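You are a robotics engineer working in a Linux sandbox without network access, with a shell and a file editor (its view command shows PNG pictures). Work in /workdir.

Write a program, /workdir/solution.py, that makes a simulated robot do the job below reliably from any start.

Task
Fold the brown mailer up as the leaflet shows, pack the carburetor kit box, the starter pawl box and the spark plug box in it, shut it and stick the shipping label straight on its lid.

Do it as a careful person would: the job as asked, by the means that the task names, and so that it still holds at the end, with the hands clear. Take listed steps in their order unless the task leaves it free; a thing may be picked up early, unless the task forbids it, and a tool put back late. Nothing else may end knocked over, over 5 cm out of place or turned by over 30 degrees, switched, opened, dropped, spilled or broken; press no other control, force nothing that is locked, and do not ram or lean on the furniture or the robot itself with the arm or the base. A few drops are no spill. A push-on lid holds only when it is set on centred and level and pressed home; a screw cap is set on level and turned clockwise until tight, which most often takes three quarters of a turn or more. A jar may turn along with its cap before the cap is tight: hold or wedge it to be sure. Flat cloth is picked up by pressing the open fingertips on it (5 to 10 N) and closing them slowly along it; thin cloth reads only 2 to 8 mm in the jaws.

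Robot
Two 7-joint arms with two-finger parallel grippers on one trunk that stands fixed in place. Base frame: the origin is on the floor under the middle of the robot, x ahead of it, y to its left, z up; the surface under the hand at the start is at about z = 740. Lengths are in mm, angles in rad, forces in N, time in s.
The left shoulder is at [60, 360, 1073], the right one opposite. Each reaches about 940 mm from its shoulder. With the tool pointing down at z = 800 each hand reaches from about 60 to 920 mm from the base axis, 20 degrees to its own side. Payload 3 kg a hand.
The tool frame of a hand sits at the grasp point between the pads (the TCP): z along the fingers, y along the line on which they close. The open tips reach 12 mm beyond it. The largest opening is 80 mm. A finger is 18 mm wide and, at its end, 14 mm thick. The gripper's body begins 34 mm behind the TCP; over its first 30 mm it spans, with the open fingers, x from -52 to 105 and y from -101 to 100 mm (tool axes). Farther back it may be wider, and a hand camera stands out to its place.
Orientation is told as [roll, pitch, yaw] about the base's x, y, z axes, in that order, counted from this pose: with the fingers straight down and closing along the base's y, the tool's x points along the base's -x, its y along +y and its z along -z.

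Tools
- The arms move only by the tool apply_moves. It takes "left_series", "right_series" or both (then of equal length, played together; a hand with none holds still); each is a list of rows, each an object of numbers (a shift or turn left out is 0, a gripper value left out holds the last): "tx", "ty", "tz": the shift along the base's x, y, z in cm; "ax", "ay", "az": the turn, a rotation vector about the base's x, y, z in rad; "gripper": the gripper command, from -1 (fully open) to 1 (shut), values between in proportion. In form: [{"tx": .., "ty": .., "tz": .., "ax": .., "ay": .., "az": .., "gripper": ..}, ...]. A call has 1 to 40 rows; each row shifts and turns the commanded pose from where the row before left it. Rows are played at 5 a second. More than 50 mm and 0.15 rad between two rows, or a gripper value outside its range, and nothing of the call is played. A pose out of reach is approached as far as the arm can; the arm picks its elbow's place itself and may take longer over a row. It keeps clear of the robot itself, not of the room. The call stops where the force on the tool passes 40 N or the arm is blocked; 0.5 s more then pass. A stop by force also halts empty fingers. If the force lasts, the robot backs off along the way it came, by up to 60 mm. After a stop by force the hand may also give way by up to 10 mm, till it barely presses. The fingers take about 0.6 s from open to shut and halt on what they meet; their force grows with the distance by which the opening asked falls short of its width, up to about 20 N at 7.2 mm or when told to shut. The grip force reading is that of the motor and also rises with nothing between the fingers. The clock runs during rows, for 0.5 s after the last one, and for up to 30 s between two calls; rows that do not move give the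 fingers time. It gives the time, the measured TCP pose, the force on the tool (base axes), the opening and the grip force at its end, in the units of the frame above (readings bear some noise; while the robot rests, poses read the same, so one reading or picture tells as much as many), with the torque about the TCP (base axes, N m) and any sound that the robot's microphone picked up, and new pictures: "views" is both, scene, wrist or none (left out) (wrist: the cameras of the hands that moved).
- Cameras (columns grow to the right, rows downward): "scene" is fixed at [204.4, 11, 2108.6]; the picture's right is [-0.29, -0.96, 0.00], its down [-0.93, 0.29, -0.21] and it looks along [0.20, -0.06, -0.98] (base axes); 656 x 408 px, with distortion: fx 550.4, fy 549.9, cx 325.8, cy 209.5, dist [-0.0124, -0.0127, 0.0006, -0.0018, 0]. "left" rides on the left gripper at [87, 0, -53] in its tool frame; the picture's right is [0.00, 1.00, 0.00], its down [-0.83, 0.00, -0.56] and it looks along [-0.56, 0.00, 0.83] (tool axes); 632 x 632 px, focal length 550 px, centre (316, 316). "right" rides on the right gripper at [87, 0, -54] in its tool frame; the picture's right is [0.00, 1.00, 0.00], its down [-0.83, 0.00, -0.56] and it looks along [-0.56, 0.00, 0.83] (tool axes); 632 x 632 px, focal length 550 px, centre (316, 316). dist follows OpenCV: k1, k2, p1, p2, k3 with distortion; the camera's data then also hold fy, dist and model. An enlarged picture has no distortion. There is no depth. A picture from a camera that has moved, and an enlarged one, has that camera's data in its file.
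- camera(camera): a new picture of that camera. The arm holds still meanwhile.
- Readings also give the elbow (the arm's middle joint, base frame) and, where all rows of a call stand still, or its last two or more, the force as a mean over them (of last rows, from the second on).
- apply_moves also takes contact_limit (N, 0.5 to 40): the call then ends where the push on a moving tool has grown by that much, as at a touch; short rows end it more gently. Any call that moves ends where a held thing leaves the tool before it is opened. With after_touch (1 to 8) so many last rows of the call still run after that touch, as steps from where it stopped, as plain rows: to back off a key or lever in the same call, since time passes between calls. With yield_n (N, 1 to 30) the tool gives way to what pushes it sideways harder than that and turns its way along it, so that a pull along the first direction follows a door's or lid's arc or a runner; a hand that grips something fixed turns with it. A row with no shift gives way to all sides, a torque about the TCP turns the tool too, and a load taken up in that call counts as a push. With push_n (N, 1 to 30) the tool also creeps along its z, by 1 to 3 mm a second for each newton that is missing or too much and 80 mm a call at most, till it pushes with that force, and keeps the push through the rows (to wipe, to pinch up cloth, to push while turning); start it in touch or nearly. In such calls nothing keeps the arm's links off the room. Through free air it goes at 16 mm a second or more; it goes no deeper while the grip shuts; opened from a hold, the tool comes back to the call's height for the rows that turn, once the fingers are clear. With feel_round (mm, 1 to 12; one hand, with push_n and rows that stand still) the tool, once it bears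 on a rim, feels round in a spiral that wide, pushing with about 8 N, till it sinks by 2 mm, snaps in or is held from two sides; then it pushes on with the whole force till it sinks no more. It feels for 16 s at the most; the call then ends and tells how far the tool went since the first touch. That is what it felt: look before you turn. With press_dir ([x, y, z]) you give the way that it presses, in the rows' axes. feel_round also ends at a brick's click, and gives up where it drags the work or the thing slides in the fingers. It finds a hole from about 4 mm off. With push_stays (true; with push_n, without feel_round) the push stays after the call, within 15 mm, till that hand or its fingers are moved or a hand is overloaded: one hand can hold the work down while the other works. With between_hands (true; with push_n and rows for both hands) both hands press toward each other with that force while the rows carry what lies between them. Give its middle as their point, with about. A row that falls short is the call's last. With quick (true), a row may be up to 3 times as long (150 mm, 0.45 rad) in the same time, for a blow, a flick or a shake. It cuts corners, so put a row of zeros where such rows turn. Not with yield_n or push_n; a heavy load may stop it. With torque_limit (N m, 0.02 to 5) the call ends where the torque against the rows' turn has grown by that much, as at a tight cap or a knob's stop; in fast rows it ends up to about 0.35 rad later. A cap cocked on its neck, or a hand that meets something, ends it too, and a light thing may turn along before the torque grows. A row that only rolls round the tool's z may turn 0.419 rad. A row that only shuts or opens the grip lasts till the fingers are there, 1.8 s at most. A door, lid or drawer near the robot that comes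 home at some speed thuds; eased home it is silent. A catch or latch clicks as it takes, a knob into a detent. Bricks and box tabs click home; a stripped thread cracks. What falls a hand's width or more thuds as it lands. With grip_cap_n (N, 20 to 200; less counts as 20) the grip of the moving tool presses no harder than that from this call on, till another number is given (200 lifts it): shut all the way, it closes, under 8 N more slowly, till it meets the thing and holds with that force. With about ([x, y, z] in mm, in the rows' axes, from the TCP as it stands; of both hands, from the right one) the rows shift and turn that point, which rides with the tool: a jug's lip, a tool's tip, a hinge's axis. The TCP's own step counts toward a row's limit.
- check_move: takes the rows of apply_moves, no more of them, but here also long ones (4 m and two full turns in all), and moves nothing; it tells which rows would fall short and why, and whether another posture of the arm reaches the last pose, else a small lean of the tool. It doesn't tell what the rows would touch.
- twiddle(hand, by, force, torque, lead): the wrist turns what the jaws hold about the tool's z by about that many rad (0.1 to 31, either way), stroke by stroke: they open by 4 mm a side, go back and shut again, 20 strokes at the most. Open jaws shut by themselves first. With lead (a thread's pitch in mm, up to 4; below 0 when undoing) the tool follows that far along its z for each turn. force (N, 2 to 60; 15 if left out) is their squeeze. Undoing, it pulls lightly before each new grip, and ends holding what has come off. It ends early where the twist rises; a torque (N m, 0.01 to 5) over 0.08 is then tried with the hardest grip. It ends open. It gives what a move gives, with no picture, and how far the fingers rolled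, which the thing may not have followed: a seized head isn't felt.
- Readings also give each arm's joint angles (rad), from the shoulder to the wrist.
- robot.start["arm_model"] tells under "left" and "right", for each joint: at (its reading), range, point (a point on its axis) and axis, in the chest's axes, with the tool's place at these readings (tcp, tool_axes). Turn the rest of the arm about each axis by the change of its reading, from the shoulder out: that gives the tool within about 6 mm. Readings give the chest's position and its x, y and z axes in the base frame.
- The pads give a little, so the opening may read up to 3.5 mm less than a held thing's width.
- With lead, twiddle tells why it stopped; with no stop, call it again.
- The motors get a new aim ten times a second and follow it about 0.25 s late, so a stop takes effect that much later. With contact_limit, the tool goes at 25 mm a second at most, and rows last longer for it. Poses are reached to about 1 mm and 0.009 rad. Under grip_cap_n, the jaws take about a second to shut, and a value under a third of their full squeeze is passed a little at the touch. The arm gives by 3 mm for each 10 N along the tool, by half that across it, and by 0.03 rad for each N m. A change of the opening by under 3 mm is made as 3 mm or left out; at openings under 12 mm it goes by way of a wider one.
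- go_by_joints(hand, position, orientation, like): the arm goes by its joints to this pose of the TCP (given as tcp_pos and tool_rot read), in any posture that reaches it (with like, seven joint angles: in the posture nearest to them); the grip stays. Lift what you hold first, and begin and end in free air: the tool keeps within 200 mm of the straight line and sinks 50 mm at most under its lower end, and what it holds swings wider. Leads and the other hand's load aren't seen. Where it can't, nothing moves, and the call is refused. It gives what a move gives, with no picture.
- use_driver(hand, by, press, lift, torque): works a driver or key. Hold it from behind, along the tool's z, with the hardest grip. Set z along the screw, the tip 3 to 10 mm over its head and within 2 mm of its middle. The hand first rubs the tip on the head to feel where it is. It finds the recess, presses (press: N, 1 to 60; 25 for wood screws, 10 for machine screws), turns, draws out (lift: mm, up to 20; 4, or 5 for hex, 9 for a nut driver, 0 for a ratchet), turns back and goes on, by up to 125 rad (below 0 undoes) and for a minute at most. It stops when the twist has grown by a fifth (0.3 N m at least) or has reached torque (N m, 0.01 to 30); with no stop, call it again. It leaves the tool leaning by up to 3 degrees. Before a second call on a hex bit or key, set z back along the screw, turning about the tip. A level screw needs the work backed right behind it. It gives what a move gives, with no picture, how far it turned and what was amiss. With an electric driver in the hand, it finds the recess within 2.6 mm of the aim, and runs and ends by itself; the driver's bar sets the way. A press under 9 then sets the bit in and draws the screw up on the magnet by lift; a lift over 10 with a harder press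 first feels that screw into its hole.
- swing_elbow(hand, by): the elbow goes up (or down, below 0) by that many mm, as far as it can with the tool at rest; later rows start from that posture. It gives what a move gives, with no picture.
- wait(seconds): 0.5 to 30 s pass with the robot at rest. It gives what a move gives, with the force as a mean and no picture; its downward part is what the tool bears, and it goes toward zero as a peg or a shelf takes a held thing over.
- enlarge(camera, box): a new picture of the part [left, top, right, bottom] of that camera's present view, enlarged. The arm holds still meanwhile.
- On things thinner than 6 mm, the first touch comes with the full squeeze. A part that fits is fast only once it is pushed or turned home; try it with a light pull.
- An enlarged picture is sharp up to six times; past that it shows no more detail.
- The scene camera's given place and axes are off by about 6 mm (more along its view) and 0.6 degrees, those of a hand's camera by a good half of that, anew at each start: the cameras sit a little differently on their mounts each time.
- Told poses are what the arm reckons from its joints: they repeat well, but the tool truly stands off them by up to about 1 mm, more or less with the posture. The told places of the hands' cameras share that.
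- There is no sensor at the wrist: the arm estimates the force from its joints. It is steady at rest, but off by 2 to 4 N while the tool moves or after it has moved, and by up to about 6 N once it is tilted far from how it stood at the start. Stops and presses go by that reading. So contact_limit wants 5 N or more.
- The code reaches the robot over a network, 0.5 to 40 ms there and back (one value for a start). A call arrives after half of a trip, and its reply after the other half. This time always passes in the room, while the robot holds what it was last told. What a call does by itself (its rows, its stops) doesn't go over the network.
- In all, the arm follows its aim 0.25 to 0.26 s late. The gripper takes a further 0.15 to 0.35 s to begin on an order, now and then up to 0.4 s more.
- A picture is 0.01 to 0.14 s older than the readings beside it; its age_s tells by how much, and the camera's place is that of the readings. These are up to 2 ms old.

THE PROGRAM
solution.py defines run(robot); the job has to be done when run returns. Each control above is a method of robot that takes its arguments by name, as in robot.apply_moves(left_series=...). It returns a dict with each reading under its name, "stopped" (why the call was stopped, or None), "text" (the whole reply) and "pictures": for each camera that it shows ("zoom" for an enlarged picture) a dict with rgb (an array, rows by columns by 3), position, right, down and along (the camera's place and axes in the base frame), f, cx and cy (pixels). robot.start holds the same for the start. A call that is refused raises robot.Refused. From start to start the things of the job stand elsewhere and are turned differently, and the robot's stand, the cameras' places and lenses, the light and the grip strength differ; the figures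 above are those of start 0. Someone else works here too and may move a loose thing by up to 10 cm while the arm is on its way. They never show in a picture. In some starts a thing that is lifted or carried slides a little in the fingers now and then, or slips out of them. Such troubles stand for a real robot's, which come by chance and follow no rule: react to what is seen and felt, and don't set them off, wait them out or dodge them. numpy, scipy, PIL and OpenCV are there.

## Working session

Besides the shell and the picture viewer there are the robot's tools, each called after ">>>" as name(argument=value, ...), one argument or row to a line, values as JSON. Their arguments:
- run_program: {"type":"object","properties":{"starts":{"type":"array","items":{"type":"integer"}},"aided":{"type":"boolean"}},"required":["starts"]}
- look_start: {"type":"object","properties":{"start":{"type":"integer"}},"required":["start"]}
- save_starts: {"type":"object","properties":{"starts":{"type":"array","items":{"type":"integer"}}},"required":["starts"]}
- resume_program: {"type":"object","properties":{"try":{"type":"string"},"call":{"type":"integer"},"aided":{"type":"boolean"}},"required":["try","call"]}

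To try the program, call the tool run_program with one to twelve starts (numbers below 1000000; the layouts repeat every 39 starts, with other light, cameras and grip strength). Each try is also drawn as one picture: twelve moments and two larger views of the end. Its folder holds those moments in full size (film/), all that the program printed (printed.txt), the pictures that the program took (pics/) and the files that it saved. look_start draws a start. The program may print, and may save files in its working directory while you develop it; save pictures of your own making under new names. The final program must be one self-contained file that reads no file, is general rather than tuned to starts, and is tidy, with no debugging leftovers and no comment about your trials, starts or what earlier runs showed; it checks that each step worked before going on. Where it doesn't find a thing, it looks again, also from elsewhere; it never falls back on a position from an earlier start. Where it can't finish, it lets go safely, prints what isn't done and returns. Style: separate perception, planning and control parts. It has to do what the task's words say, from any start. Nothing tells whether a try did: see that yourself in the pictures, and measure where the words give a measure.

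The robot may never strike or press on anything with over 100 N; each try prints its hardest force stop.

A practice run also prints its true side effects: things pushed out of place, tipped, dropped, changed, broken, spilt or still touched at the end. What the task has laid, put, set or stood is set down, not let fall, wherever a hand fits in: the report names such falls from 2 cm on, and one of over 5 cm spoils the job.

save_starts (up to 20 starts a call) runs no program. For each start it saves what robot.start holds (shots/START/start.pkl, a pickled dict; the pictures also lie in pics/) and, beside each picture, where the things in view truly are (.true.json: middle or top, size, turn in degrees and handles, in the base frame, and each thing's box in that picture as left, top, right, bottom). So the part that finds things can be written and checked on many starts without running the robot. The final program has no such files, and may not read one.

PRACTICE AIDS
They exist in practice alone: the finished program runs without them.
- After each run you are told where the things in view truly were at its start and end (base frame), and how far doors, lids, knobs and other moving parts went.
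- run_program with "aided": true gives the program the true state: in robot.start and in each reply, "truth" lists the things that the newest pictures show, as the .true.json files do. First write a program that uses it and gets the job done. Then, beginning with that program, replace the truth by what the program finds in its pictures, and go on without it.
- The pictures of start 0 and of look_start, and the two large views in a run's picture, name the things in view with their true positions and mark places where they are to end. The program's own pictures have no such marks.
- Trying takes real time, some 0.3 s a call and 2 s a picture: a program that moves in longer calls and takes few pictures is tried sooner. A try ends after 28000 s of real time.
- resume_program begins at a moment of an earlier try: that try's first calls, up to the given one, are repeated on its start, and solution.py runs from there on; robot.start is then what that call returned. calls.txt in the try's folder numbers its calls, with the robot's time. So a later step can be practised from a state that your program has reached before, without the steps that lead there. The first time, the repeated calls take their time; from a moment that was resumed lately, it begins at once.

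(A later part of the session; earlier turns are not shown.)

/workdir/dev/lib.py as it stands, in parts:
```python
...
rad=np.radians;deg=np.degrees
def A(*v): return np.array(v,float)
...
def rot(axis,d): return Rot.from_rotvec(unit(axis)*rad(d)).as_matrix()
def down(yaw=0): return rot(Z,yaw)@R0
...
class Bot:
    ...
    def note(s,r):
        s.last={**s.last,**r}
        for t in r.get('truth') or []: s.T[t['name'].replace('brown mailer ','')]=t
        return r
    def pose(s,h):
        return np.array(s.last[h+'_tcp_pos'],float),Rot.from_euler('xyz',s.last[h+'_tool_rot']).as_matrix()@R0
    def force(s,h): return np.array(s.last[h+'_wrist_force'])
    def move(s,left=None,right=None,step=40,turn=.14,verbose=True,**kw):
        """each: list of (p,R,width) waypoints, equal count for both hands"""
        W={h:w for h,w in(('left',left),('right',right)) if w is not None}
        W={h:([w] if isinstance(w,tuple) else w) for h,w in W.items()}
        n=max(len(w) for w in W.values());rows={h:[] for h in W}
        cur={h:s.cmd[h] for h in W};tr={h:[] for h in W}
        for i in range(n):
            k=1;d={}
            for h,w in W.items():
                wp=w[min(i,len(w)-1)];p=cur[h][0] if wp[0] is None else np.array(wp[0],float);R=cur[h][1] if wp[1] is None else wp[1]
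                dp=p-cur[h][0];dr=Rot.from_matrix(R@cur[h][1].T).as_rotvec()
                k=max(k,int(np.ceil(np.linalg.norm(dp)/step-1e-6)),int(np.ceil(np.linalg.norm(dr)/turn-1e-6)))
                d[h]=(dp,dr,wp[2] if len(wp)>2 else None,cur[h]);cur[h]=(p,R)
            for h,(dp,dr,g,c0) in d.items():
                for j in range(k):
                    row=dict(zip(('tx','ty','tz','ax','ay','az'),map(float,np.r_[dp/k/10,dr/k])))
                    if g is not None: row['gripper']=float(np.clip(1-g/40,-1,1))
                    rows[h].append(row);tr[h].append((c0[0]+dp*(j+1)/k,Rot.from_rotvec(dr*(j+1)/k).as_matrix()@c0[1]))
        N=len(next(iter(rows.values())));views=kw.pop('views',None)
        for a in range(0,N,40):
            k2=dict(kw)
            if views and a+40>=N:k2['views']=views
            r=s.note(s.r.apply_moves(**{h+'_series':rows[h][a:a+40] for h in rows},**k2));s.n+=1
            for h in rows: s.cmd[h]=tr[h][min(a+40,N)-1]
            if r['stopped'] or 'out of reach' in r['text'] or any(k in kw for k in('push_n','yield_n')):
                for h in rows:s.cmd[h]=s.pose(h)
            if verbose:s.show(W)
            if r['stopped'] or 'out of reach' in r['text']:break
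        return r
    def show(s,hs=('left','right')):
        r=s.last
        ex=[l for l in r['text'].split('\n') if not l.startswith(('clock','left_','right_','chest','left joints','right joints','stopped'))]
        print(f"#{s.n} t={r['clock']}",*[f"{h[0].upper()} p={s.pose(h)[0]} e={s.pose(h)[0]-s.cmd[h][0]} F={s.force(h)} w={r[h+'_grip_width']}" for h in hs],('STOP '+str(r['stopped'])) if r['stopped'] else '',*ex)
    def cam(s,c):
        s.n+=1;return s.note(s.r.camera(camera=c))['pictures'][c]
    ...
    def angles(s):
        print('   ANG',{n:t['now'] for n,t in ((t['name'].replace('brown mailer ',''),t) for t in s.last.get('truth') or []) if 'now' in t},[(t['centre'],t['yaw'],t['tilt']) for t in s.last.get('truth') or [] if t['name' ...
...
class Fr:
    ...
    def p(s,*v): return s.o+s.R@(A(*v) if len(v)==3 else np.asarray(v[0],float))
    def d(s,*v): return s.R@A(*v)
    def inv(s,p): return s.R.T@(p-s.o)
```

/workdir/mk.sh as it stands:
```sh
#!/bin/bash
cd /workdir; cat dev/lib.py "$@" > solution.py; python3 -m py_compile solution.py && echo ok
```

>>> run_program(
  starts=[24],
  aided=true,
)

```text
start 24: the program ran to its end; ended at 53 s after 40 calls; force stops 2, the hardest at 41 N; side effects: po box is still touched; picture: runs/014_start24/film.png
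truly, at the start (base frame, mm): brown mailer middle [501.0, -9.0, 741.0], turned -89.0 degrees; carburetor kit box middle [618.0, 336.0, 748.0], turned 94.0 degrees; brown mailer inside top [505.0, -9.0, 743.0], turned -89.0 degrees; starter pawl box middle [731.0, 319.0, 748.0], turned 43.0 degrees; spark plug box middle [448.0, 355.0, 751.0], turned -173.0 degrees; shipping label middle [490.0, -388.0, 815.0], turned -67.0 degrees; brown mailer right outer wall middle [504.0, -140.0, 741.0], turned to 0.0 degrees (shut 90.0, open 0.0); brown mailer right back ear middle [596.0, -130.0, 741.0], turned to 0.0 degrees (shut 90.0, open 0.0); brown mailer right wall top middle [505.0, -176.0, 741.0], turned to 0.0 degrees (shut 90.0, open 0.0); brown mailer left inner wall middle [496.0, 193.0, 741.0], turned to 0.0 degrees (shut 90.0, open 0.0); brown mailer right inner wall middle [505.0, -211.0, 741.0], turned to 0.0 degrees (shut 90.0, open 0.0); brown mailer back wall middle [595.0, -7.0, 741.0], turned to -0.0 degrees (shut 90.0, open 0.0); brown mailer left wall top middle [497.0, 158.0, 741.0], turned to 0.0 degrees (shut 90.0, open 0.0); brown mailer right lid wing middle [691.0, -116.0, 741.0], turned to 0.0 degrees (shut 90.0, open 0.0); brown mailer front wall middle [407.0, -11.0, 741.0], turned to 0.0 degrees (shut 90.0, open 0.0); brown mailer left outer wall middle [498.0, 122.0, 741.0], turned to 0.0 degrees (shut 90.0, open 0.0)
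truly, at the end (base frame, mm): brown mailer middle [503.0, -8.0, 741.0], turned -89.0 degrees; carburetor kit box middle [618.0, 336.0, 748.0], turned 94.0 degrees; brown mailer inside top [507.0, -8.0, 743.0], turned -89.0 degrees; starter pawl box middle [731.0, 319.0, 748.0], turned 43.0 degrees; spark plug box middle [448.0, 355.0, 751.0], turned -173.0 degrees; shipping label middle [490.0, -388.0, 815.0], turned -67.0 degrees; brown mailer back wall middle [597.0, -6.0, 742.0], turned to 0.0 degrees (shut 90.0, open 0.0); brown mailer left inner wall middle [499.0, 194.0, 742.0], turned to -0.0 degrees (shut 90.0, open 0.0); brown mailer right back ear middle [598.0, -129.0, 742.0], turned to 0.0 degrees (shut 90.0, open 0.0); brown mailer front wall middle [409.0, -10.0, 742.0], turned to 0.0 degrees (shut 90.0, open 0.0); brown mailer left back ear middle [593.0, 116.0, 742.0], turned to 0.0 degrees (shut 90.0, open 0.0); brown mailer right outer wall middle [505.0, -139.0, 742.0], turned to 0.0 degrees (shut 90.0, open 0.0); brown mailer left outer wall middle [500.0, 123.0, 742.0], turned to 0.0 degrees (shut 90.0, open 0.0); brown mailer lid middle [689.0, -4.0, 741.0], turned to -0.0 degrees (shut 90.0, open 0.0); brown mailer left wall top middle [500.0, 159.0, 742.0], turned to 0.0 degrees (shut 90.0, open 0.0); brown mailer right front ear middle [413.0, -132.0, 742.0], turned to 0.0 degrees (shut 90.0, open 0.0)
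truly, parts that move: brown mailer right outer wall turns from 90 (shut) to 0 (open) degrees: 0 at the start, 0 to 0 on the way, 0 at the end; brown mailer right back ear turns from 90 (shut) to 0 (open) degrees: 0 at the start, 0 to 0 on the way, 0 at the end; brown mailer right wall top turns from 90 (shut) to 0 (open) degrees: 0 at the start, 0 to 0 on the way, -0 at the end; brown mailer left inner wall turns from 90 (shut) to 0 (open) degrees: 0 at the start, 0 to 0 on the way, -0 at the end; brown mailer right inner wall turns from 90 (shut) to 0 (open) degrees: 0 at the start, 0 to 0 on the way, 0 at the end; brown mailer back wall turns from 90 (shut) to 0 (open) degrees: -0 at the start, -0 to -0 on the way, 0 at the end; brown mailer left wall top turns from 90 (shut) to 0 (open) degrees: 0 at the start, 0 to 0 on the way, 0 at the end; brown mailer right lid wing turns from 90 (shut) to 0 (open) degrees: 0 at the start, 0 to 0 on the way, 0 at the end
 0. 0.] 10 height 14.4 model 14.66 [-2.4  1.3  9.8]
[1. 0. 0.] 20 height 15.8 model 16.57 [ 0.3  2.4 11.3]
#19 t=22.6 L p=[480.3 270.1 752.1] e=[0.3 0.1 5.1] F=[-5.5  2.4 17.2] w=0.0 
#20 t=23.7 L p=[480.4 270.1 752.1] e=[-4.6  0.1  5.1] F=[-18.8   2.9  21. ] w=0.0 
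#21 t=24.7 L p=[485.6 269.4 752.1] e=[0. 0. 0.] F=[-0.8  0.9  1.2] w=0.0 STOP stopped in row 3 (left hand): the force on the tool passed its limit at 40 N (the readings are from after the stop); the commanded pose is now the measured one stops so far: 1, the hardest at 40 N
#22 t=26.5 L p=[488.  269.4 752.3] e=[-7.  -0.6  5.3] F=[-20.8   0.6  23.6] w=0.0  stops so far: 1, the hardest at 40 N
#23 t=27.4 L p=[491.8 269.5 752.1] e=[0. 0. 0.] F=[-2.  -0.6  5. ] w=0.0 STOP stopped in row 2 (left hand): the force on the tool passed its limit at 41 N (the readings are from after the stop); the commanded pose is now the measured one stops so far: 2, the hardest at 41 N
#26 t=32.0 R p=[541.7  -8.3 755.1] e=[0.7 0.  3. ] F=[-2.2 -0.4  6.5] w=0.0  stops so far: 2, the hardest at 41 N
#27 t=33.5 R p=[561.   -7.6 754.9] e=[0.  0.4 2.8] F=[-3.7  0.8  8.5] w=0.0  stops so far: 2, the hardest at 41 N
[517.0, -9.0, 741.0]
#28 t=35.1 R p=[543.3  -8.4 755. ] e=[ 2.3 -0.1  2.9] F=[ 2.2 -1.   5.6] w=0.0  stops so far: 2, the hardest at 41 N
[502.0, -9.0, 741.0]
#30 t=37.8 R p=[541.6  -8.7 755.1] e=[ 0.6 -0.4  3. ] F=[-2.7 -1.   6.7] w=79.9  stops so far: 2, the hardest at 41 N
#31 t=39.3 R p=[560.8  -7.4 755.4] e=[-0.2  0.6  3.3] F=[-2.7  0.5  7.8] w=79.9  stops so far: 2, the hardest at 41 N
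[513.0, -8.0, 741.0]
#32 t=40.8 R p=[543.3  -9.2 755.1] e=[ 2.3 -0.9  3. ] F=[ 3.8 -0.2  6.3] w=79.9  stops so far: 2, the hardest at 41 N
[501.0, -9.0, 741.0]
#34 t=43.9 R p=[542.2  -7.9 755.2] e=[1.2 0.4 7.1] F=[-2.9 -3.7 15.7] w=79.9  stops so far: 2, the hardest at 41 N
#35 t=45.5 R p=[560.8  -5.6 755. ] e=[-0.2  2.4  6.9] F=[-6.1  0.1 14.5] w=79.9  stops so far: 2, the hardest at 41 N
[517.0, -7.0, 741.0]
#36 t=47.0 R p=[544.7  -7.9 755.2] e=[3.7 0.4 7.1] F=[ 4.6 -0.2 12.1] w=79.9  stops so far: 2, the hardest at 41 N
[503.0, -8.0, 741.0]
#38 t=49.7 R p=[541.5  -8.2 756.9] e=[0.5 0.1 2.9] F=[-2.8  0.   6.9] w=79.9  stops so far: 2, the hardest at 41 N
#39 t=51.2 R p=[561.3  -7.5 757. ] e=[0.3 0.5 3. ] F=[-4.4 -0.7  8.6] w=79.9  stops so far: 2, the hardest at 41 N
[515.0, -8.0, 741.0]
#40 t=52.8 R p=[542.9  -8.8 756.9] e=[ 1.9 -0.5  2.9] F=[ 2.5 -0.6  7.1] w=79.9  stops so far: 2, the hardest at 41 N
[503.0, -8.0, 741.0]
```

```bash
cd /workdir; head -9 runs/014_start24/printed.txt
```

```text
[1. 0. 0.] 0 height 12.2 model 12.35 [-1.7  0.5 10.1]
[0. 1. 0.] 5 height 13.1 model 13.02 [-3.5 -0.9 10.5]
[0. 1. 0.] 10 height 13.6 model 13.65 [-3.4  1.1  9.8]
[0. 1. 0.] 20 height 14.7 model 14.58 [-4.2  0.8 11.4]
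[0. 1. 0.] -20 height 14.6 model 14.6 [-1.5  0.  12.4]
[1. 0. 0.] 5 height 13.3 model 13.49 [-2.5  0.2  9.9]
[1. 0. 0.] 10 height 14.4 model 14.66 [-2.4  1.3  9.8]
[1. 0. 0.] 20 height 15.8 model 16.57 [ 0.3  2.4 11.3]
#19 t=22.6 L p=[480.3 270.1 752.1] e=[0.3 0.1 5.1] F=[-5.5  2.4 17.2] w=0.0 
```

```bash
cd /workdir; cat > dev/e2.py <<'E'
def run(robot):
    b=Bot(robot);m=b.T['brown mailer'];F=Fr(m['centre'],m['yaw'])
    Rr=rot(F.d(0,1,0),35)@down(F.yaw+180)
    U=-45
    b.move(right=(F.p(20,20,100),Rr,0),left=(F.p(U-30,-140,100),down(F.yaw),0),verbose=0)
    b.move(right=(F.p(20,20,25),Rr,0),verbose=0)
    b.move(right=(F.p(20,20,8.5),None),step=5)
    def ang(): b.T.pop('front wall',0);b.cam('right');return b.T.get('front wall',{}).get('now')
    for face,tilt,pre,flat in [('p',2,2,1),('p',2,3.5,0),('p',2,3.5,0),('x',0,3,1),('x',0,3,0),('x',3,3,0),('p',2,3.5,0),('x',-5,3,1),('x',-5,3,0),('x',-12,3.5,1),('x',3,3,1),('y',0,3,1),('y',0,3,0)]:
        Rl=rot(F.d(1,0,0),tilt)@down(F.yaw+(90 if face=='x' else 0))
        loc={'x':A(-9,0,12.2),'y':A(0,13.3,12.2),'p':A(0,-40,12.2)}[face];w=80 if face=='p' else 0
        tip=Rl@loc;z0=0.2 if face=='p' else -0.2+max(0,18*np.sin(rad(tilt)))
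        def L(v,z): return (F.p(U,v,z)-tip,Rl,w)
        b.move(left=[L(-115,35),L(-115,35),L(-115,35),L(-115,35)],verbose=0)
        if flat:b.move(left=L(-115,2.5),step=8,verbose=0)
        b.move(left=[L(-115,25),L(-132,25),L(-132,5),L(-132,z0),L(-129,z0)],verbose=0)
        f0=b.force('left')
        b.move(left=L(-126.3+pre,z0),step=2,verbose=0)
        s=f"{face} {tilt} {pre} {flat} tip {F.inv(b.pose('left')[0]+tip)} F {b.force('left')} f0 {f0}"
        def arc(a):
            r=64.6-pre;return L(-61.7-r*np.cos(rad(a)),z0+r*np.sin(rad(a)))
        b.move(left=[arc(a) for a in (1.5,3,4.5,6)],verbose=0);a1=ang()
        b.move(left=[arc(a) for a in (7.5,9,10.5,12)],verbose=0);a2=ang();f=b.force('left')
        b.move(left=[L(-135,13),L(-135,35)],verbose=0)
        print(s,'ang',a1,a2,f,'rest',ang(),b.T['brown mailer']['centre'],b.T['brown mailer']['yaw'])
E
./mk.sh dev/e2.py
```

```text
ok
```

>>> run_program(
  starts=[24],
  aided=true,
)

```text
start 24: the program ran to its end; ended at 127 s after 126 calls; force stops 2, the hardest at 40 N; side effects: po box is still touched; picture: runs/015_start24/film.png
truly, at the start (base frame, mm): brown mailer middle [501.0, -9.0, 741.0], turned -89.0 degrees; carburetor kit box middle [618.0, 336.0, 748.0], turned 94.0 degrees; brown mailer inside top [505.0, -9.0, 743.0], turned -89.0 degrees; starter pawl box middle [731.0, 319.0, 748.0], turned 43.0 degrees; spark plug box middle [448.0, 355.0, 751.0], turned -173.0 degrees; shipping label middle [490.0, -388.0, 815.0], turned -67.0 degrees; brown mailer right outer wall middle [504.0, -140.0, 741.0], turned to 0.0 degrees (shut 90.0, open 0.0); brown mailer right back ear middle [596.0, -130.0, 741.0], turned to 0.0 degrees (shut 90.0, open 0.0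); brown mailer right wall top middle [505.0, -176.0, 741.0], turned to 0.0 degrees (shut 90.0, open 0.0); brown mailer left inner wall middle [496.0, 193.0, 741.0], turned to 0.0 degrees (shut 90.0, open 0.0); brown mailer right inner wall middle [505.0, -211.0, 741.0], turned to 0.0 degrees (shut 90.0, open 0.0); brown mailer back wall middle [595.0, -7.0, 741.0], turned to -0.0 degrees (shut 90.0, open 0.0); brown mailer left wall top middle [497.0, 158.0, 741.0], turned to 0.0 degrees (shut 90.0, open 0.0); brown mailer right lid wing middle [691.0, -116.0, 741.0], turned to 0.0 degrees (shut 90.0, open 0.0); brown mailer front wall middle [407.0, -11.0, 741.0], turned to 0.0 degrees (shut 90.0, open 0.0); brown mailer left outer wall middle [498.0, 122.0, 741.0], turned to 0.0 degrees (shut 90.0, open 0.0)
truly, at the end (base frame, mm): brown mailer middle [506.0, -8.0, 742.0], turned -89.0 degrees; carburetor kit box middle [618.0, 336.0, 748.0], turned 94.0 degrees; brown mailer inside top [510.0, -8.0, 743.0], turned -89.0 degrees; starter pawl box middle [731.0, 319.0, 748.0], turned 43.0 degrees; spark plug box middle [448.0, 355.0, 751.0], turned -173.0 degrees; shipping label middle [490.0, -388.0, 815.0], turned -67.0 degrees; brown mailer back wall middle [601.0, -8.0, 742.0], turned to -0.0 degrees (shut 90.0, open 0.0); brown mailer front wall middle [413.0, -9.0, 742.0], turned to 0.1 degrees (shut 90.0, open 0.0); brown mailer left front ear middle [413.0, 113.0, 742.0], turned to 0.0 degrees (shut 90.0, open 0.0); brown mailer right outer wall middle [508.0, -139.0, 742.0], turned to 0.0 degrees (shut 90.0, open 0.0); brown mailer right back ear middle [600.0, -130.0, 742.0], turned to 0.0 degrees (shut 90.0, open 0.0); brown mailer right front ear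 middle [415.0, -132.0, 742.0], turned to 0.0 degrees (shut 90.0, open 0.0); brown mailer left outer wall middle [505.0, 123.0, 742.0], turned to 0.0 degrees (shut 90.0, open 0.0); brown mailer left back ear middle [598.0, 115.0, 742.0], turned to 0.0 degrees (shut 90.0, open 0.0); brown mailer lid middle [693.0, -7.0, 742.0], turned to 0.0 degrees (shut 90.0, open 0.0); brown mailer left wall top middle [505.0, 158.0, 742.0], turned to -0.0 degrees (shut 90.0, open 0.0)
truly, parts that move: brown mailer right outer wall turns from 90 (shut) to 0 (open) degrees: 0 at the start, 0 to 0 on the way, 0 at the end; brown mailer right back ear turns from 90 (shut) to 0 (open) degrees: 0 at the start, 0 to 0 on the way, 0 at the end; brown mailer right wall top turns from 90 (shut) to 0 (open) degrees: 0 at the start, 0 to 0 on the way, 0 at the end; brown mailer left inner wall turns from 90 (shut) to 0 (open) degrees: 0 at the start, 0 to 0 on the way, -0 at the end; brown mailer right inner wall turns from 90 (shut) to 0 (open) degrees: 0 at the start, 0 to 0 on the way, 0 at the end; brown mailer back wall turns from 90 (shut) to 0 (open) degrees: -0 at the start, -0 to -0 on the way, -0 at the end; brown mailer left wall top turns from 90 (shut) to 0 (open) degrees: 0 at the start, 0 to 0 on the way, -0 at the end; brown mailer right lid wing turns from 90 (shut) to 0 (open) degrees: 0 at the start, 0 to 0 on the way, 0 at the end
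#3 t=5.3 R p=[522.  -28.5 757.7] e=[0.7 0.1 9.2] F=[-6.7 -3.2 22.9] w=0.0 
p 2 2 1 tip [ -44.5 -125.3    0.2] F [-2.9  0.9  3.1] f0 [0.8 0.4 2.7] ang 4.5 0.1 [1.9 1.5 0.1] rest 0.1 [502.0, -9.0, 741.0] -89.0
p 2 3.5 0 tip [ -44.6 -124.5    0.4] F [-4.2  1.7  6. ] f0 [ 0.5 -0.4  2.4] ang 3.8 0.0 [-0.5 -0.5 -0.2] rest 0.0 [503.0, -9.0, 741.0] -89.0
p 2 3.5 0 tip [ -44.2 -124.1    0.4] F [-3.5 -0.4  4.4] f0 [ 0.9 -0.1  2.4] ang 4.7 -0.0 [-0.6 -0.4  0.7] rest 0.0 [503.0, -9.0, 741.0] -89.0
x 0 3 1 tip [ -44.4 -123.9    0.2] F [ 0.8 -0.5  1. ] f0 [ 1.1 -0.4  1.4] ang 0.3 0.3 [0.6 0.3 0.9] rest 0.3 [503.0, -9.0, 741.0] -89.0
x 0 3 0 tip [ -44.5 -124.     0.5] F [-0.2 -0.3  0.9] f0 [-0.8 -1.6  1.7] ang 0.4 0.4 [-0.5  0.8  0.2] rest 0.4 [503.0, -9.0, 741.0] -89.0
x 3 3 0 tip [ -44.5 -123.4    1.3] F [ 0.2 -1.1  0.2] f0 [ 2.  -0.7 -0.8] ang 0.4 0.4 [ 0.2 -0.9  1.4] rest 0.4 [503.0, -9.0, 741.0] -89.0
p 2 3.5 0 tip [ -44.2 -123.6    1.1] F [-0.9  0.3  0.3] f0 [ 0.1 -0.5  1.3] ang 5.1 0.6 [ 0.2 -1.6  0. ] rest 0.6 [503.0, -9.0, 741.0] -89.0
x -5 3 1 tip [ -44.4 -123.4    0.4] F [-0.4  0.1  1.2] f0 [-0.5 -0.4  0. ] ang 0.8 0.8 [ 1.1 -1.   0.3] rest 0.8 [503.0, -9.0, 741.0] -89.0
x -5 3 0 tip [ -44.5 -122.9    0.2] F [-3.4  0.1  4.5] f0 [ 1.  -1.3  0.2] ang 0.8 0.8 [-1.9 -0.9  0.3] rest 0.8 [504.0, -9.0, 741.0] -89.0
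x -12 3.5 1 tip [ -44.4 -124.2   -0. ] F [-4.6 -1.4  4.8] f0 [-2.4 -0.4  3.8] ang 0.3 0.3 [ 1.2 -1.2  0.1] rest 0.3 [505.0, -9.0, 741.0] -89.0
x 3 3 1 tip [ -44.  -124.1    0.9] F [-2.8 -0.1  4.5] f0 [-2.4  1.7  3.5] ang 0.0 0.0 [-0.1 -0.3  0. ] rest 0.0 [505.0, -9.0, 741.0] -89.0
y 0 3 1 tip [ -44.4 -123.3    0.1] F [-2.2  0.6  3.6] f0 [-1.   0.3  5.1] ang 0.1 0.1 [0.2 0.  0.8] rest 0.1 [506.0, -9.0, 742.0] -89.0
y 0 3 0 tip [ -45.1 -123.1    0.1] F [ 1.3 -0.6  0.3] f0 [ 0.9 -0.3  0.8] ang 0.1 0.1 [ 1.9 -0.5 -0.5] rest 0.1 [506.0, -8.0, 742.0] -89.0
```

```bash
cd /workdir; python3 - <<'E'
s=open('dev/lib.py').read()
s=s.replace("if verbose:s.show(W)","if verbose or r['stopped']:s.show(W)")
s=s.replace("('STOP '+str(r['stopped']))","('STOP '+str(r['stopped'])[:90])")
s=s.replace("'right joints','stopped'))]","'right joints','stopped','stops so far','hardest'))]")
open('dev/lib.py','w').write(s)
E
cat > dev/e2.py <<'E'
def run(robot):
    b=Bot(robot);m=b.T['brown mailer'];F=Fr(m['centre'],m['yaw'])
    Rr=rot(F.d(0,1,0),35)@down(F.yaw+180)
    U=-40
    b.move(right=(F.p(0,0,100),down(0),0),left=(F.p(U-200,-140,150),down(F.yaw),80),verbose=0)
    b.move(right=(F.p(0,0,20),None),verbose=0)
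    b.move(right=(F.p(0,0,11),None),step=5)
    for i in range(5):
        d=b.T['brown mailer']['centre'][0]-452
        if d<3:break
        b.move(right=(b.cmd['right'][0]-X*d,None),step=5,views='wrist');b.angles()
    m=b.T['brown mailer'];F=Fr(m['centre'],m['yaw'])
    b.move(right=[(b.cmd['right'][0]+30*Z,None),(F.p(40,30,60),Rr,0),(F.p(40,30,22),Rr,0)],verbose=0)
    b.move(right=(F.p(40,30,11),None),step=5)
    Rl=rot(F.d(1,0,0),15)@down(F.yaw)
    tip=Rl@A(0,-40,12.2)
    def L(v,z): return (F.p(U,v,z)-tip,Rl,80)
    def rep(z):
        b.cam('right');print(z,'tip',F.inv(b.pose('left')[0]+tip),'ang',b.T['front wall']['now'],b.force('left'),b.force('right'),b.last['clock'],b.T['brown mailer']['centre'])
    b.move(left=[L(-135,100),L(-135,10)]);r=b.move(left=L(-135,-12),step=5,contact_limit=6)
    if r['stopped']:return
    def arc(a,pre,low):
        r=64.6-pre;return L(-61.7-r*np.cos(rad(a))-1.4*np.sin(rad(a))+low*.27,1+r*np.sin(rad(a))-low)
    b.move(left=arc(0,2,12),step=3)
    for a0,a1 in((0,6),(6,15),(15,30),(30,45),(45,60)):
        b.move(left=[arc(a,2,12) for a in np.linspace(a0,a1,5)[1:]],verbose=0);rep(a1)
    b.move(left=L(-135,40),step=5,verbose=0);rep('free')
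E
./mk.sh dev/e2.py
```

```text
ok
```

>>> run_program(
  starts=[24],
  aided=true,
)

```text
start 24: the program ran to its end; ended at 28 s after 22 calls; force stops 0; side effects: po box is still touched; po box right side is still touched; picture: runs/016_start24/film.png
truly, at the start (base frame, mm): brown mailer middle [501.0, -9.0, 741.0], turned -89.0 degrees; carburetor kit box middle [618.0, 336.0, 748.0], turned 94.0 degrees; brown mailer inside top [505.0, -9.0, 743.0], turned -89.0 degrees; starter pawl box middle [731.0, 319.0, 748.0], turned 43.0 degrees; spark plug box middle [448.0, 355.0, 751.0], turned -173.0 degrees; shipping label middle [490.0, -388.0, 815.0], turned -67.0 degrees; brown mailer right outer wall middle [504.0, -140.0, 741.0], turned to 0.0 degrees (shut 90.0, open 0.0); brown mailer right back ear middle [596.0, -130.0, 741.0], turned to 0.0 degrees (shut 90.0, open 0.0); brown mailer right wall top middle [505.0, -176.0, 741.0], turned to 0.0 degrees (shut 90.0, open 0.0); brown mailer left inner wall middle [496.0, 193.0, 741.0], turned to 0.0 degrees (shut 90.0, open 0.0); brown mailer right inner wall middle [505.0, -211.0, 741.0], turned to 0.0 degrees (shut 90.0, open 0.0); brown mailer back wall middle [595.0, -7.0, 741.0], turned to -0.0 degrees (shut 90.0, open 0.0); brown mailer left wall top middle [497.0, 158.0, 741.0], turned to 0.0 degrees (shut 90.0, open 0.0); brown mailer right lid wing middle [691.0, -116.0, 741.0], turned to 0.0 degrees (shut 90.0, open 0.0); brown mailer front wall middle [407.0, -11.0, 741.0], turned to 0.0 degrees (shut 90.0, open 0.0); brown mailer left outer wall middle [498.0, 122.0, 741.0], turned to 0.0 degrees (shut 90.0, open 0.0)
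truly, at the end (base frame, mm): brown mailer middle [455.0, -8.0, 741.0], turned -89.0 degrees; carburetor kit box middle [618.0, 336.0, 748.0], turned 94.0 degrees; brown mailer inside top [459.0, -8.0, 743.0], turned -89.0 degrees; starter pawl box middle [731.0, 319.0, 748.0], turned 43.0 degrees; spark plug box middle [448.0, 355.0, 751.0], turned -173.0 degrees; shipping label middle [490.0, -388.0, 815.0], turned -67.0 degrees; brown mailer front wall middle [364.0, -9.0, 755.0], turned to 25.5 degrees (shut 90.0, open 0.0); brown mailer back wall middle [549.0, -6.0, 742.0], turned to 0.0 degrees (shut 90.0, open 0.0); brown mailer left front ear middle [364.0, 114.0, 755.0], turned to 0.0 degrees (shut 90.0, open 0.0); brown mailer right outer wall middle [457.0, -139.0, 741.0], turned to -0.0 degrees (shut 90.0, open 0.0); brown mailer right wall top middle [457.0, -175.0, 741.0], turned to 0.0 degrees (shut 90.0, open 0.0); brown mailer right front ear middle [367.0, -131.0, 755.0], turned to 0.0 degrees (shut 90.0, open 0.0); brown mailer left outer wall middle [453.0, 123.0, 742.0], turned to 0.1 degrees (shut 90.0, open 0.0); brown mailer lid middle [642.0, -5.0, 742.0], turned to -0.0 degrees (shut 90.0, open 0.0); brown mailer right inner wall middle [458.0, -210.0, 742.0], turned to -0.0 degrees (shut 90.0, open 0.0); brown mailer right lid wing middle [644.0, -116.0, 742.0], turned to 0.0 degrees (shut 90.0, open 0.0)
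truly, parts that move: brown mailer right outer wall turns from 90 (shut) to 0 (open) degrees: 0 at the start, 0 to 0 on the way, -0 at the end; brown mailer right back ear turns from 90 (shut) to 0 (open) degrees: 0 at the start, 0 to 0 on the way, 0 at the end; brown mailer right wall top turns from 90 (shut) to 0 (open) degrees: 0 at the start, 0 to 0 on the way, 0 at the end; brown mailer left inner wall turns from 90 (shut) to 0 (open) degrees: 0 at the start, 0 to 0 on the way, -0 at the end; brown mailer right inner wall turns from 90 (shut) to 0 (open) degrees: 0 at the start, 0 to 0 on the way, -0 at the end; brown mailer back wall turns from 90 (shut) to 0 (open) degrees: -0 at the start, -0 to 0.1 on the way, 0 at the end; brown mailer left wall top turns from 90 (shut) to 0 (open) degrees: 0 at the start, 0 to 0 on the way, -0 at the end; brown mailer right lid wing turns from 90 (shut) to 0 (open) degrees: 0 at the start, 0 to 0 on the way, 0 at the end
#3 t=4.8 R p=[502.   -7.7 755. ] e=[1.  1.3 4. ] F=[-3.4 -0.7  9.8] w=0.0 
#4 t=7.4 R p=[453.4  -8.  755.1] e=[2.4 1.  4.1] F=[ 2.5 -0.2  4.8] w=0.0 
   ANG {'front wall': 0.0, 'back wall': -0.0, 'left outer wall': 0.0, 'left front ear': 0.0, 'left back ear': 0.0, 'left wall top': 0.0, 'left inner wall': 0.0, 'lid': 0.0, 'left lid wing': 0.0, 'right lid wing': 0.0} [([459.0, -8.0, 741.0], -89.0, 0)]
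#5 t=8.3 R p=[446.9  -8.1 755. ] e=[2.9 0.9 4. ] F=[ 3.3 -1.4  8.1] w=0.0 
   ANG {'front wall': 0.0, 'back wall': -0.0, 'left outer wall': 0.0, 'left front ear': 0.0, 'left back ear': 0.0, 'left wall top': 0.0, 'left inner wall': 0.0, 'lid': 0.0, 'left lid wing': 0.0, 'right lid wing': 0.0} [([454.0, -8.0, 741.0], -89.0, 0)]
#7 t=13.0 R p=[485.4 -47.2 757.6] e=[0.7 0.3 6.6] F=[-3.8 -1.8 18.1] w=0.0 
#8 t=15.3 L p=[353.8  30.1 772.6] e=[ 0.  -0.2  0.5] F=[0.2 0.1 0.4] w=79.9 
#9 t=17.0 L p=[353.7  30.5 750.5] e=[-0.1  0.2  0.4] F=[-0.8 -0.6  0.5] w=79.9 
#10 t=18.5 L p=[365.6  30.6 751.4] e=[-2.1  0.1  0.3] F=[-2.8 -0.2 -0.9] w=79.9 
6 tip [ -40.4 -122.8   -5.2] ang 5.4 [-2.5  1.2 -1.5] [-2.7 -1.5 17.7] 19.9 [454.0, -8.0, 741.0]
15 tip [ -40.2 -121.3    4.8] ang 13.5 [-3.3  3.6 -2.4] [-2.4 -1.3 17.5] 21.2 [454.0, -8.0, 742.0]
30 tip [ -40.6 -115.4   18.9] ang 26.9 [-4.9  2.2 -2.2] [-1.  -1.2 17.2] 22.6 [455.0, -8.0, 742.0]
45 tip [ -40.5 -106.1   32.6] ang 41.8 [-5.5  3.5 -0.2] [-0.9 -1.1 17.1] 24.0 [455.0, -8.0, 741.0]
60 tip [-40.  -93.2  43.6] ang 57.2 [-5.8  0.8  1.9] [-0.8 -1.1 17.3] 25.3 [455.0, -8.0, 741.0]
free tip [ -39.7 -135.7   40.7] ang 25.5 [ 1.2 -0.9  1.9] [-0.6 -1.1 16.8] 27.7 [455.0, -8.0, 741.0]
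```

```bash
cd /workdir; tail -3 runs/016_start24/calls.txt; cat > dev/e2.py <<'E'
def run(robot):
    b=Bot(robot);b.cam('right');m=b.T['brown mailer'];F=Fr(m['centre'],m['yaw'])
    U=-40
    Rl=rot(F.d(1,0,0),15)@down(F.yaw)
    tip=Rl@A(0,-40,12.2)
    def L(v,z): return (F.p(U,v,z)-tip,Rl,80)
    def rep(z):
        b.cam('right');print(z,'tip',F.inv(b.pose('left')[0]+tip),'ang',b.T['front wall']['now'],b.force('left'),b.force('right'),b.last['clock'],b.T['brown mailer']['centre'])
    def arc(a,pre,low):
        r=64.6-pre;return L(-61.7-r*np.cos(rad(a))-1.4*np.sin(rad(a))+low*.27,1+r*np.sin(rad(a))-low)
    b.r.wait(seconds=10);rep('later')
    for top in (57,75,90,90,105,120,135,150,160):
        a0=b.T['front wall']['now']
        def pa(a):
            if a<=75:return arc(a,0,10)
            r=54;return L(-61.7-r*np.cos(rad(a))-1.4*np.sin(rad(a)),1.4+r*np.sin(rad(a))-1.4*np.cos(rad(a)))
        b.move(left=arc(a0,-8,10),verbose=0)
        As=np.arange(top,a0,-5.)[::-1]
        b.move(left=[pa(a) for a in As],verbose=0);rep(top)
        b.move(left=[pa(a) for a in As[::-1]]+[L(-135,45)],verbose=0);rep('   free')
    b.r.wait(seconds=30);rep('free later')
    b.r.wait(seconds=30);rep('free later')
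E
./mk.sh dev/e2.py
```

```text
20 25.4 s camera
21 27.7 s apply_moves
22 27.7 s camera
ok
```

>>> resume_program(
  try="runs/016_start24",
  call=21,
  aided=true,
)

```text
start 24: the program ran to its end; ended at 172 s after 52 calls; force stops 0; side effects: po box is still touched; po box right side is still touched; picture: runs/017_start24/film.png
truly, at the start (base frame, mm): brown mailer middle [501.0, -9.0, 741.0], turned -89.0 degrees; carburetor kit box middle [618.0, 336.0, 748.0], turned 94.0 degrees; brown mailer inside top [505.0, -9.0, 743.0], turned -89.0 degrees; starter pawl box middle [731.0, 319.0, 748.0], turned 43.0 degrees; spark plug box middle [448.0, 355.0, 751.0], turned -173.0 degrees; shipping label middle [490.0, -388.0, 815.0], turned -67.0 degrees; brown mailer right outer wall middle [504.0, -140.0, 741.0], turned to 0.0 degrees (shut 90.0, open 0.0); brown mailer right back ear middle [596.0, -130.0, 741.0], turned to 0.0 degrees (shut 90.0, open 0.0); brown mailer right wall top middle [505.0, -176.0, 741.0], turned to 0.0 degrees (shut 90.0, open 0.0); brown mailer left inner wall middle [496.0, 193.0, 741.0], turned to 0.0 degrees (shut 90.0, open 0.0); brown mailer right inner wall middle [505.0, -211.0, 741.0], turned to 0.0 degrees (shut 90.0, open 0.0); brown mailer back wall middle [595.0, -7.0, 741.0], turned to -0.0 degrees (shut 90.0, open 0.0); brown mailer left wall top middle [497.0, 158.0, 741.0], turned to 0.0 degrees (shut 90.0, open 0.0); brown mailer right lid wing middle [691.0, -116.0, 741.0], turned to 0.0 degrees (shut 90.0, open 0.0); brown mailer front wall middle [407.0, -11.0, 741.0], turned to 0.0 degrees (shut 90.0, open 0.0); brown mailer left outer wall middle [498.0, 122.0, 741.0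], turned to 0.0 degrees (shut 90.0, open 0.0)
truly, at the end (base frame, mm): brown mailer middle [473.0, -10.0, 741.0], turned -102.0 degrees; carburetor kit box middle [618.0, 336.0, 748.0], turned 94.0 degrees; brown mailer inside top [477.0, -11.0, 743.0], turned -102.0 degrees; starter pawl box middle [731.0, 319.0, 748.0], turned 43.0 degrees; spark plug box middle [448.0, 355.0, 751.0], turned -173.0 degrees; shipping label middle [490.0, -388.0, 815.0], turned -67.0 degrees; brown mailer front wall middle [390.0, 8.0, 764.0], turned to 44.9 degrees (shut 90.0, open 0.0); brown mailer back wall middle [565.0, -30.0, 741.0], turned to 0.0 degrees (shut 90.0, open 0.0); brown mailer right outer wall middle [445.0, -138.0, 741.0], turned to -0.0 degrees (shut 90.0, open 0.0); brown mailer left front ear middle [417.0, 127.0, 764.0], turned to -0.0 degrees (shut 90.0, open 0.0); brown mailer right wall top middle [437.0, -173.0, 742.0], turned to 0.0 degrees (shut 90.0, open 0.0); brown mailer right front ear middle [365.0, -112.0, 764.0], turned to -0.0 degrees (shut 90.0, open 0.0); brown mailer left outer wall middle [500.0, 118.0, 741.0], turned to 0.0 degrees (shut 90.0, open 0.0); brown mailer lid middle [655.0, -50.0, 741.0], turned to -0.0 degrees (shut 90.0, open 0.0); brown mailer right inner wall middle [430.0, -208.0, 742.0], turned to -0.0 degrees (shut 90.0, open 0.0); brown mailer left back ear middle [589.0, 90.0, 742.0], turned to 0.1 degrees (shut 90.0, open 0.0)
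truly, parts that move: brown mailer right outer wall turns from 90 (shut) to 0 (open) degrees: 0 at the start, 0 to 0 on the way, -0 at the end; brown mailer right back ear turns from 90 (shut) to 0 (open) degrees: 0 at the start, 0 to 0 on the way, 0 at the end; brown mailer right wall top turns from 90 (shut) to 0 (open) degrees: 0 at the start, 0 to 0 on the way, 0 at the end; brown mailer left inner wall turns from 90 (shut) to 0 (open) degrees: 0 at the start, 0 to 0 on the way, -0 at the end; brown mailer right inner wall turns from 90 (shut) to 0 (open) degrees: 0 at the start, 0 to 0 on the way, -0 at the end; brown mailer back wall turns from 90 (shut) to 0 (open) degrees: -0 at the start, -0 to 0.1 on the way, 0 at the end; brown mailer left wall top turns from 90 (shut) to 0 (open) degrees: 0 at the start, 0 to 0 on the way, 0 at the end; brown mailer right lid wing turns from 90 (shut) to 0 (open) degrees: 0 at the start, 0 to 0 on the way, 0 at the end
later tip [ -39.7 -136.4   40.6] ang 25.5 [ 1.2 -0.9  1.9] [-0.6 -1.1 16.8] 27.7 [455.0, -8.0, 741.0]
57 tip [-39.7 -96.8  44.7] ang 54.6 [-5.4  0.3  1.7] [-0.3 -0.6 17.2] 41.1 [455.0, -8.0, 741.0]
   free tip [ -40.  -135.    44.4] ang 26.7 [ 3.  -2.   0.2] [-0.5 -0.5 16.9] 43.3 [455.0, -8.0, 741.0]
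75 tip [-40.  -78.5  53. ] ang 72.5 [-2.3 -1.2  2. ] [ 0.1 -0.9 17.3] 46.6 [456.0, -8.0, 741.0]
   free tip [ -40.3 -135.    44. ] ang 34.5 [1.9 0.  0.1] [ 0.1 -0.4 16.7] 49.4 [456.0, -8.0, 741.0]
90 tip [-41.2 -66.2  54. ] ang 79.6 [-8.4  2.8 -1.1] [ 4.2 -2.3 15.4] 53.0 [459.0, -8.0, 741.0]
   free tip [ -40.1 -135.1   44.1] ang 39.4 [ 0.  -2.   1.6] [ 2.7 -2.2 15.6] 56.2 [459.0, -8.0, 741.0]
90 tip [-40.4 -65.7  55.3] ang 79.4 [-8.3  0.7  3.8] [ 4.6 -1.2 15.8] 59.7 [460.0, -7.0, 741.0]
   free tip [ -39.9 -135.1   44.3] ang 41.4 [ 1.2 -0.2  0.9] [ 3.8 -1.6 16.2] 62.9 [460.0, -7.0, 741.0]
105 tip [-41.7 -55.   53.7] ang 81.2 [-17.1   5.1   7.4] [10.6 -4.2 14.4] 66.8 [466.0, -9.0, 741.0]
   free tip [ -40.4 -134.7   44.5] ang 43.7 [0.7 1.2 1.3] [ 4.  -5.5 16.1] 70.2 [464.0, -9.0, 741.0]
120 tip [-42.  -41.8  48.2] ang 81.1 [-17.2   7.1   6.9] [12.8 -6.9 15.1] 74.7 [475.0, -12.0, 741.0]
   free tip [ -40.4 -134.9   44.7] ang 44.9 [ 0.3 -1.3  0.4] [ 4.4 -5.1 15.8] 78.7 [473.0, -11.0, 741.0]
135 tip [-40.  -24.4  39.2] ang 44.9 [-0.9 -1.2  1.7] [ 3.7 -5.6 16.6] 83.8 [473.0, -11.0, 741.0]
   free tip [ -40.6 -135.    44.1] ang 44.9 [-0.2  0.4 -0.2] [ 3.7 -5.  16.1] 88.4 [473.0, -11.0, 741.0]
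150 tip [-40.4 -15.9  28.4] ang 44.9 [ 1.3 -1.9  1. ] [ 3.8 -5.1 16.4] 94.1 [473.0, -11.0, 741.0]
   free tip [ -40.4 -134.6   43.5] ang 44.9 [ 2.6 -0.7  0.2] [ 3.6 -5.1 15.8] 99.2 [473.0, -11.0, 741.0]
160 tip [-40.4 -11.9  20.4] ang 44.9 [1.3 0.  0.7] [ 3.4 -4.9 16.5] 105.3 [473.0, -11.0, 741.0]
   free tip [ -41.  -134.6   43.4] ang 44.9 [ 1.4 -0.7  1. ] [ 3.2 -4.8 16.1] 110.9 [473.0, -10.0, 741.0]
free later tip [ -41.  -134.6   43.4] ang 44.9 [ 1.4 -0.7  1. ] [ 3.2 -4.8 16.1] 110.9 [473.0, -10.0, 741.0]
free later tip [ -41.  -134.6   43.4] ang 44.9 [ 1.4 -0.7  1. ] [ 3.2 -4.8 16.1] 110.9 [473.0, -10.0, 741.0]
```

```bash
cd /workdir; cat > dev/e2.py <<'E'
def run(robot):
    b=Bot(robot);b.cam('right');m=b.T['brown mailer'];F=Fr(m['centre'],m['yaw'])
    U=-40
    Rl=rot(F.d(1,0,0),30)@down(F.yaw+90)
    tip=Rl@A(-9,0,12.2)
    def L(v,z): return (F.p(U,v,z)-tip,Rl,0)
    b.move(left=[(b.cmd['left'][0]+A(-40,0,0),None),(b.cmd['left'][0]+A(-40,60,90),None),L(-150,120)],verbose=0)
    Rr=rot(F.d(1,0,0),-25)@down(F.yaw+270)
    b.move(right=[(b.cmd['right'][0]+60*Z,None),(F.p(20,52,70),Rr,0),(F.p(20,52,22),Rr,0)],verbose=0)
    b.move(right=(F.p(20,52,10),None),step=5)
    def rep(z):
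        b.T.pop('front wall',0);b.cam('right');print(z,'tip',F.inv(b.pose('left')[0]+tip),'ang',b.T.get('front wall',{}).get('now'),b.force('left'),b.force('right'),b.last['clock'],b.T['brown mailer']['centre'])
    def pa(a):
        if a<=55:
            r=64.6;return L(-61.7-r*np.cos(rad(a))-1.4*np.sin(rad(a))+6*.5,1+r*np.sin(rad(a))-6*.87)
        r=57;return L(-61.7-r*np.cos(rad(a))-1.4*np.sin(rad(a)),1.4+r*np.sin(rad(a))-1.4*np.cos(rad(a)))
    b.move(left=L(-140,25),verbose=0);rep('start')
    for top,hold in ((90,0),(90,10),(90,30),(90,60),(110,0),(130,0),(150,0),(165,0),(165,30),(175,0)):
        a0=b.T.get('front wall',{}).get('now',30)
        As=np.arange(top,a0-12,-7.)[::-1]
        b.move(left=[pa(a) for a in As],verbose=0);rep(top)
        if hold:
            for k in range(0,hold,30): b.note(b.r.wait(seconds=min(hold,30)))
            rep(f' held {hold}')
        b.move(left=[pa(a) for a in As[::-1]],verbose=0);rep('   free')
    b.note(b.r.wait(seconds=30));rep('free later')
    b.note(b.r.wait(seconds=30));rep('free later')
E
./mk.sh dev/e2.py
```

```text
ok
```

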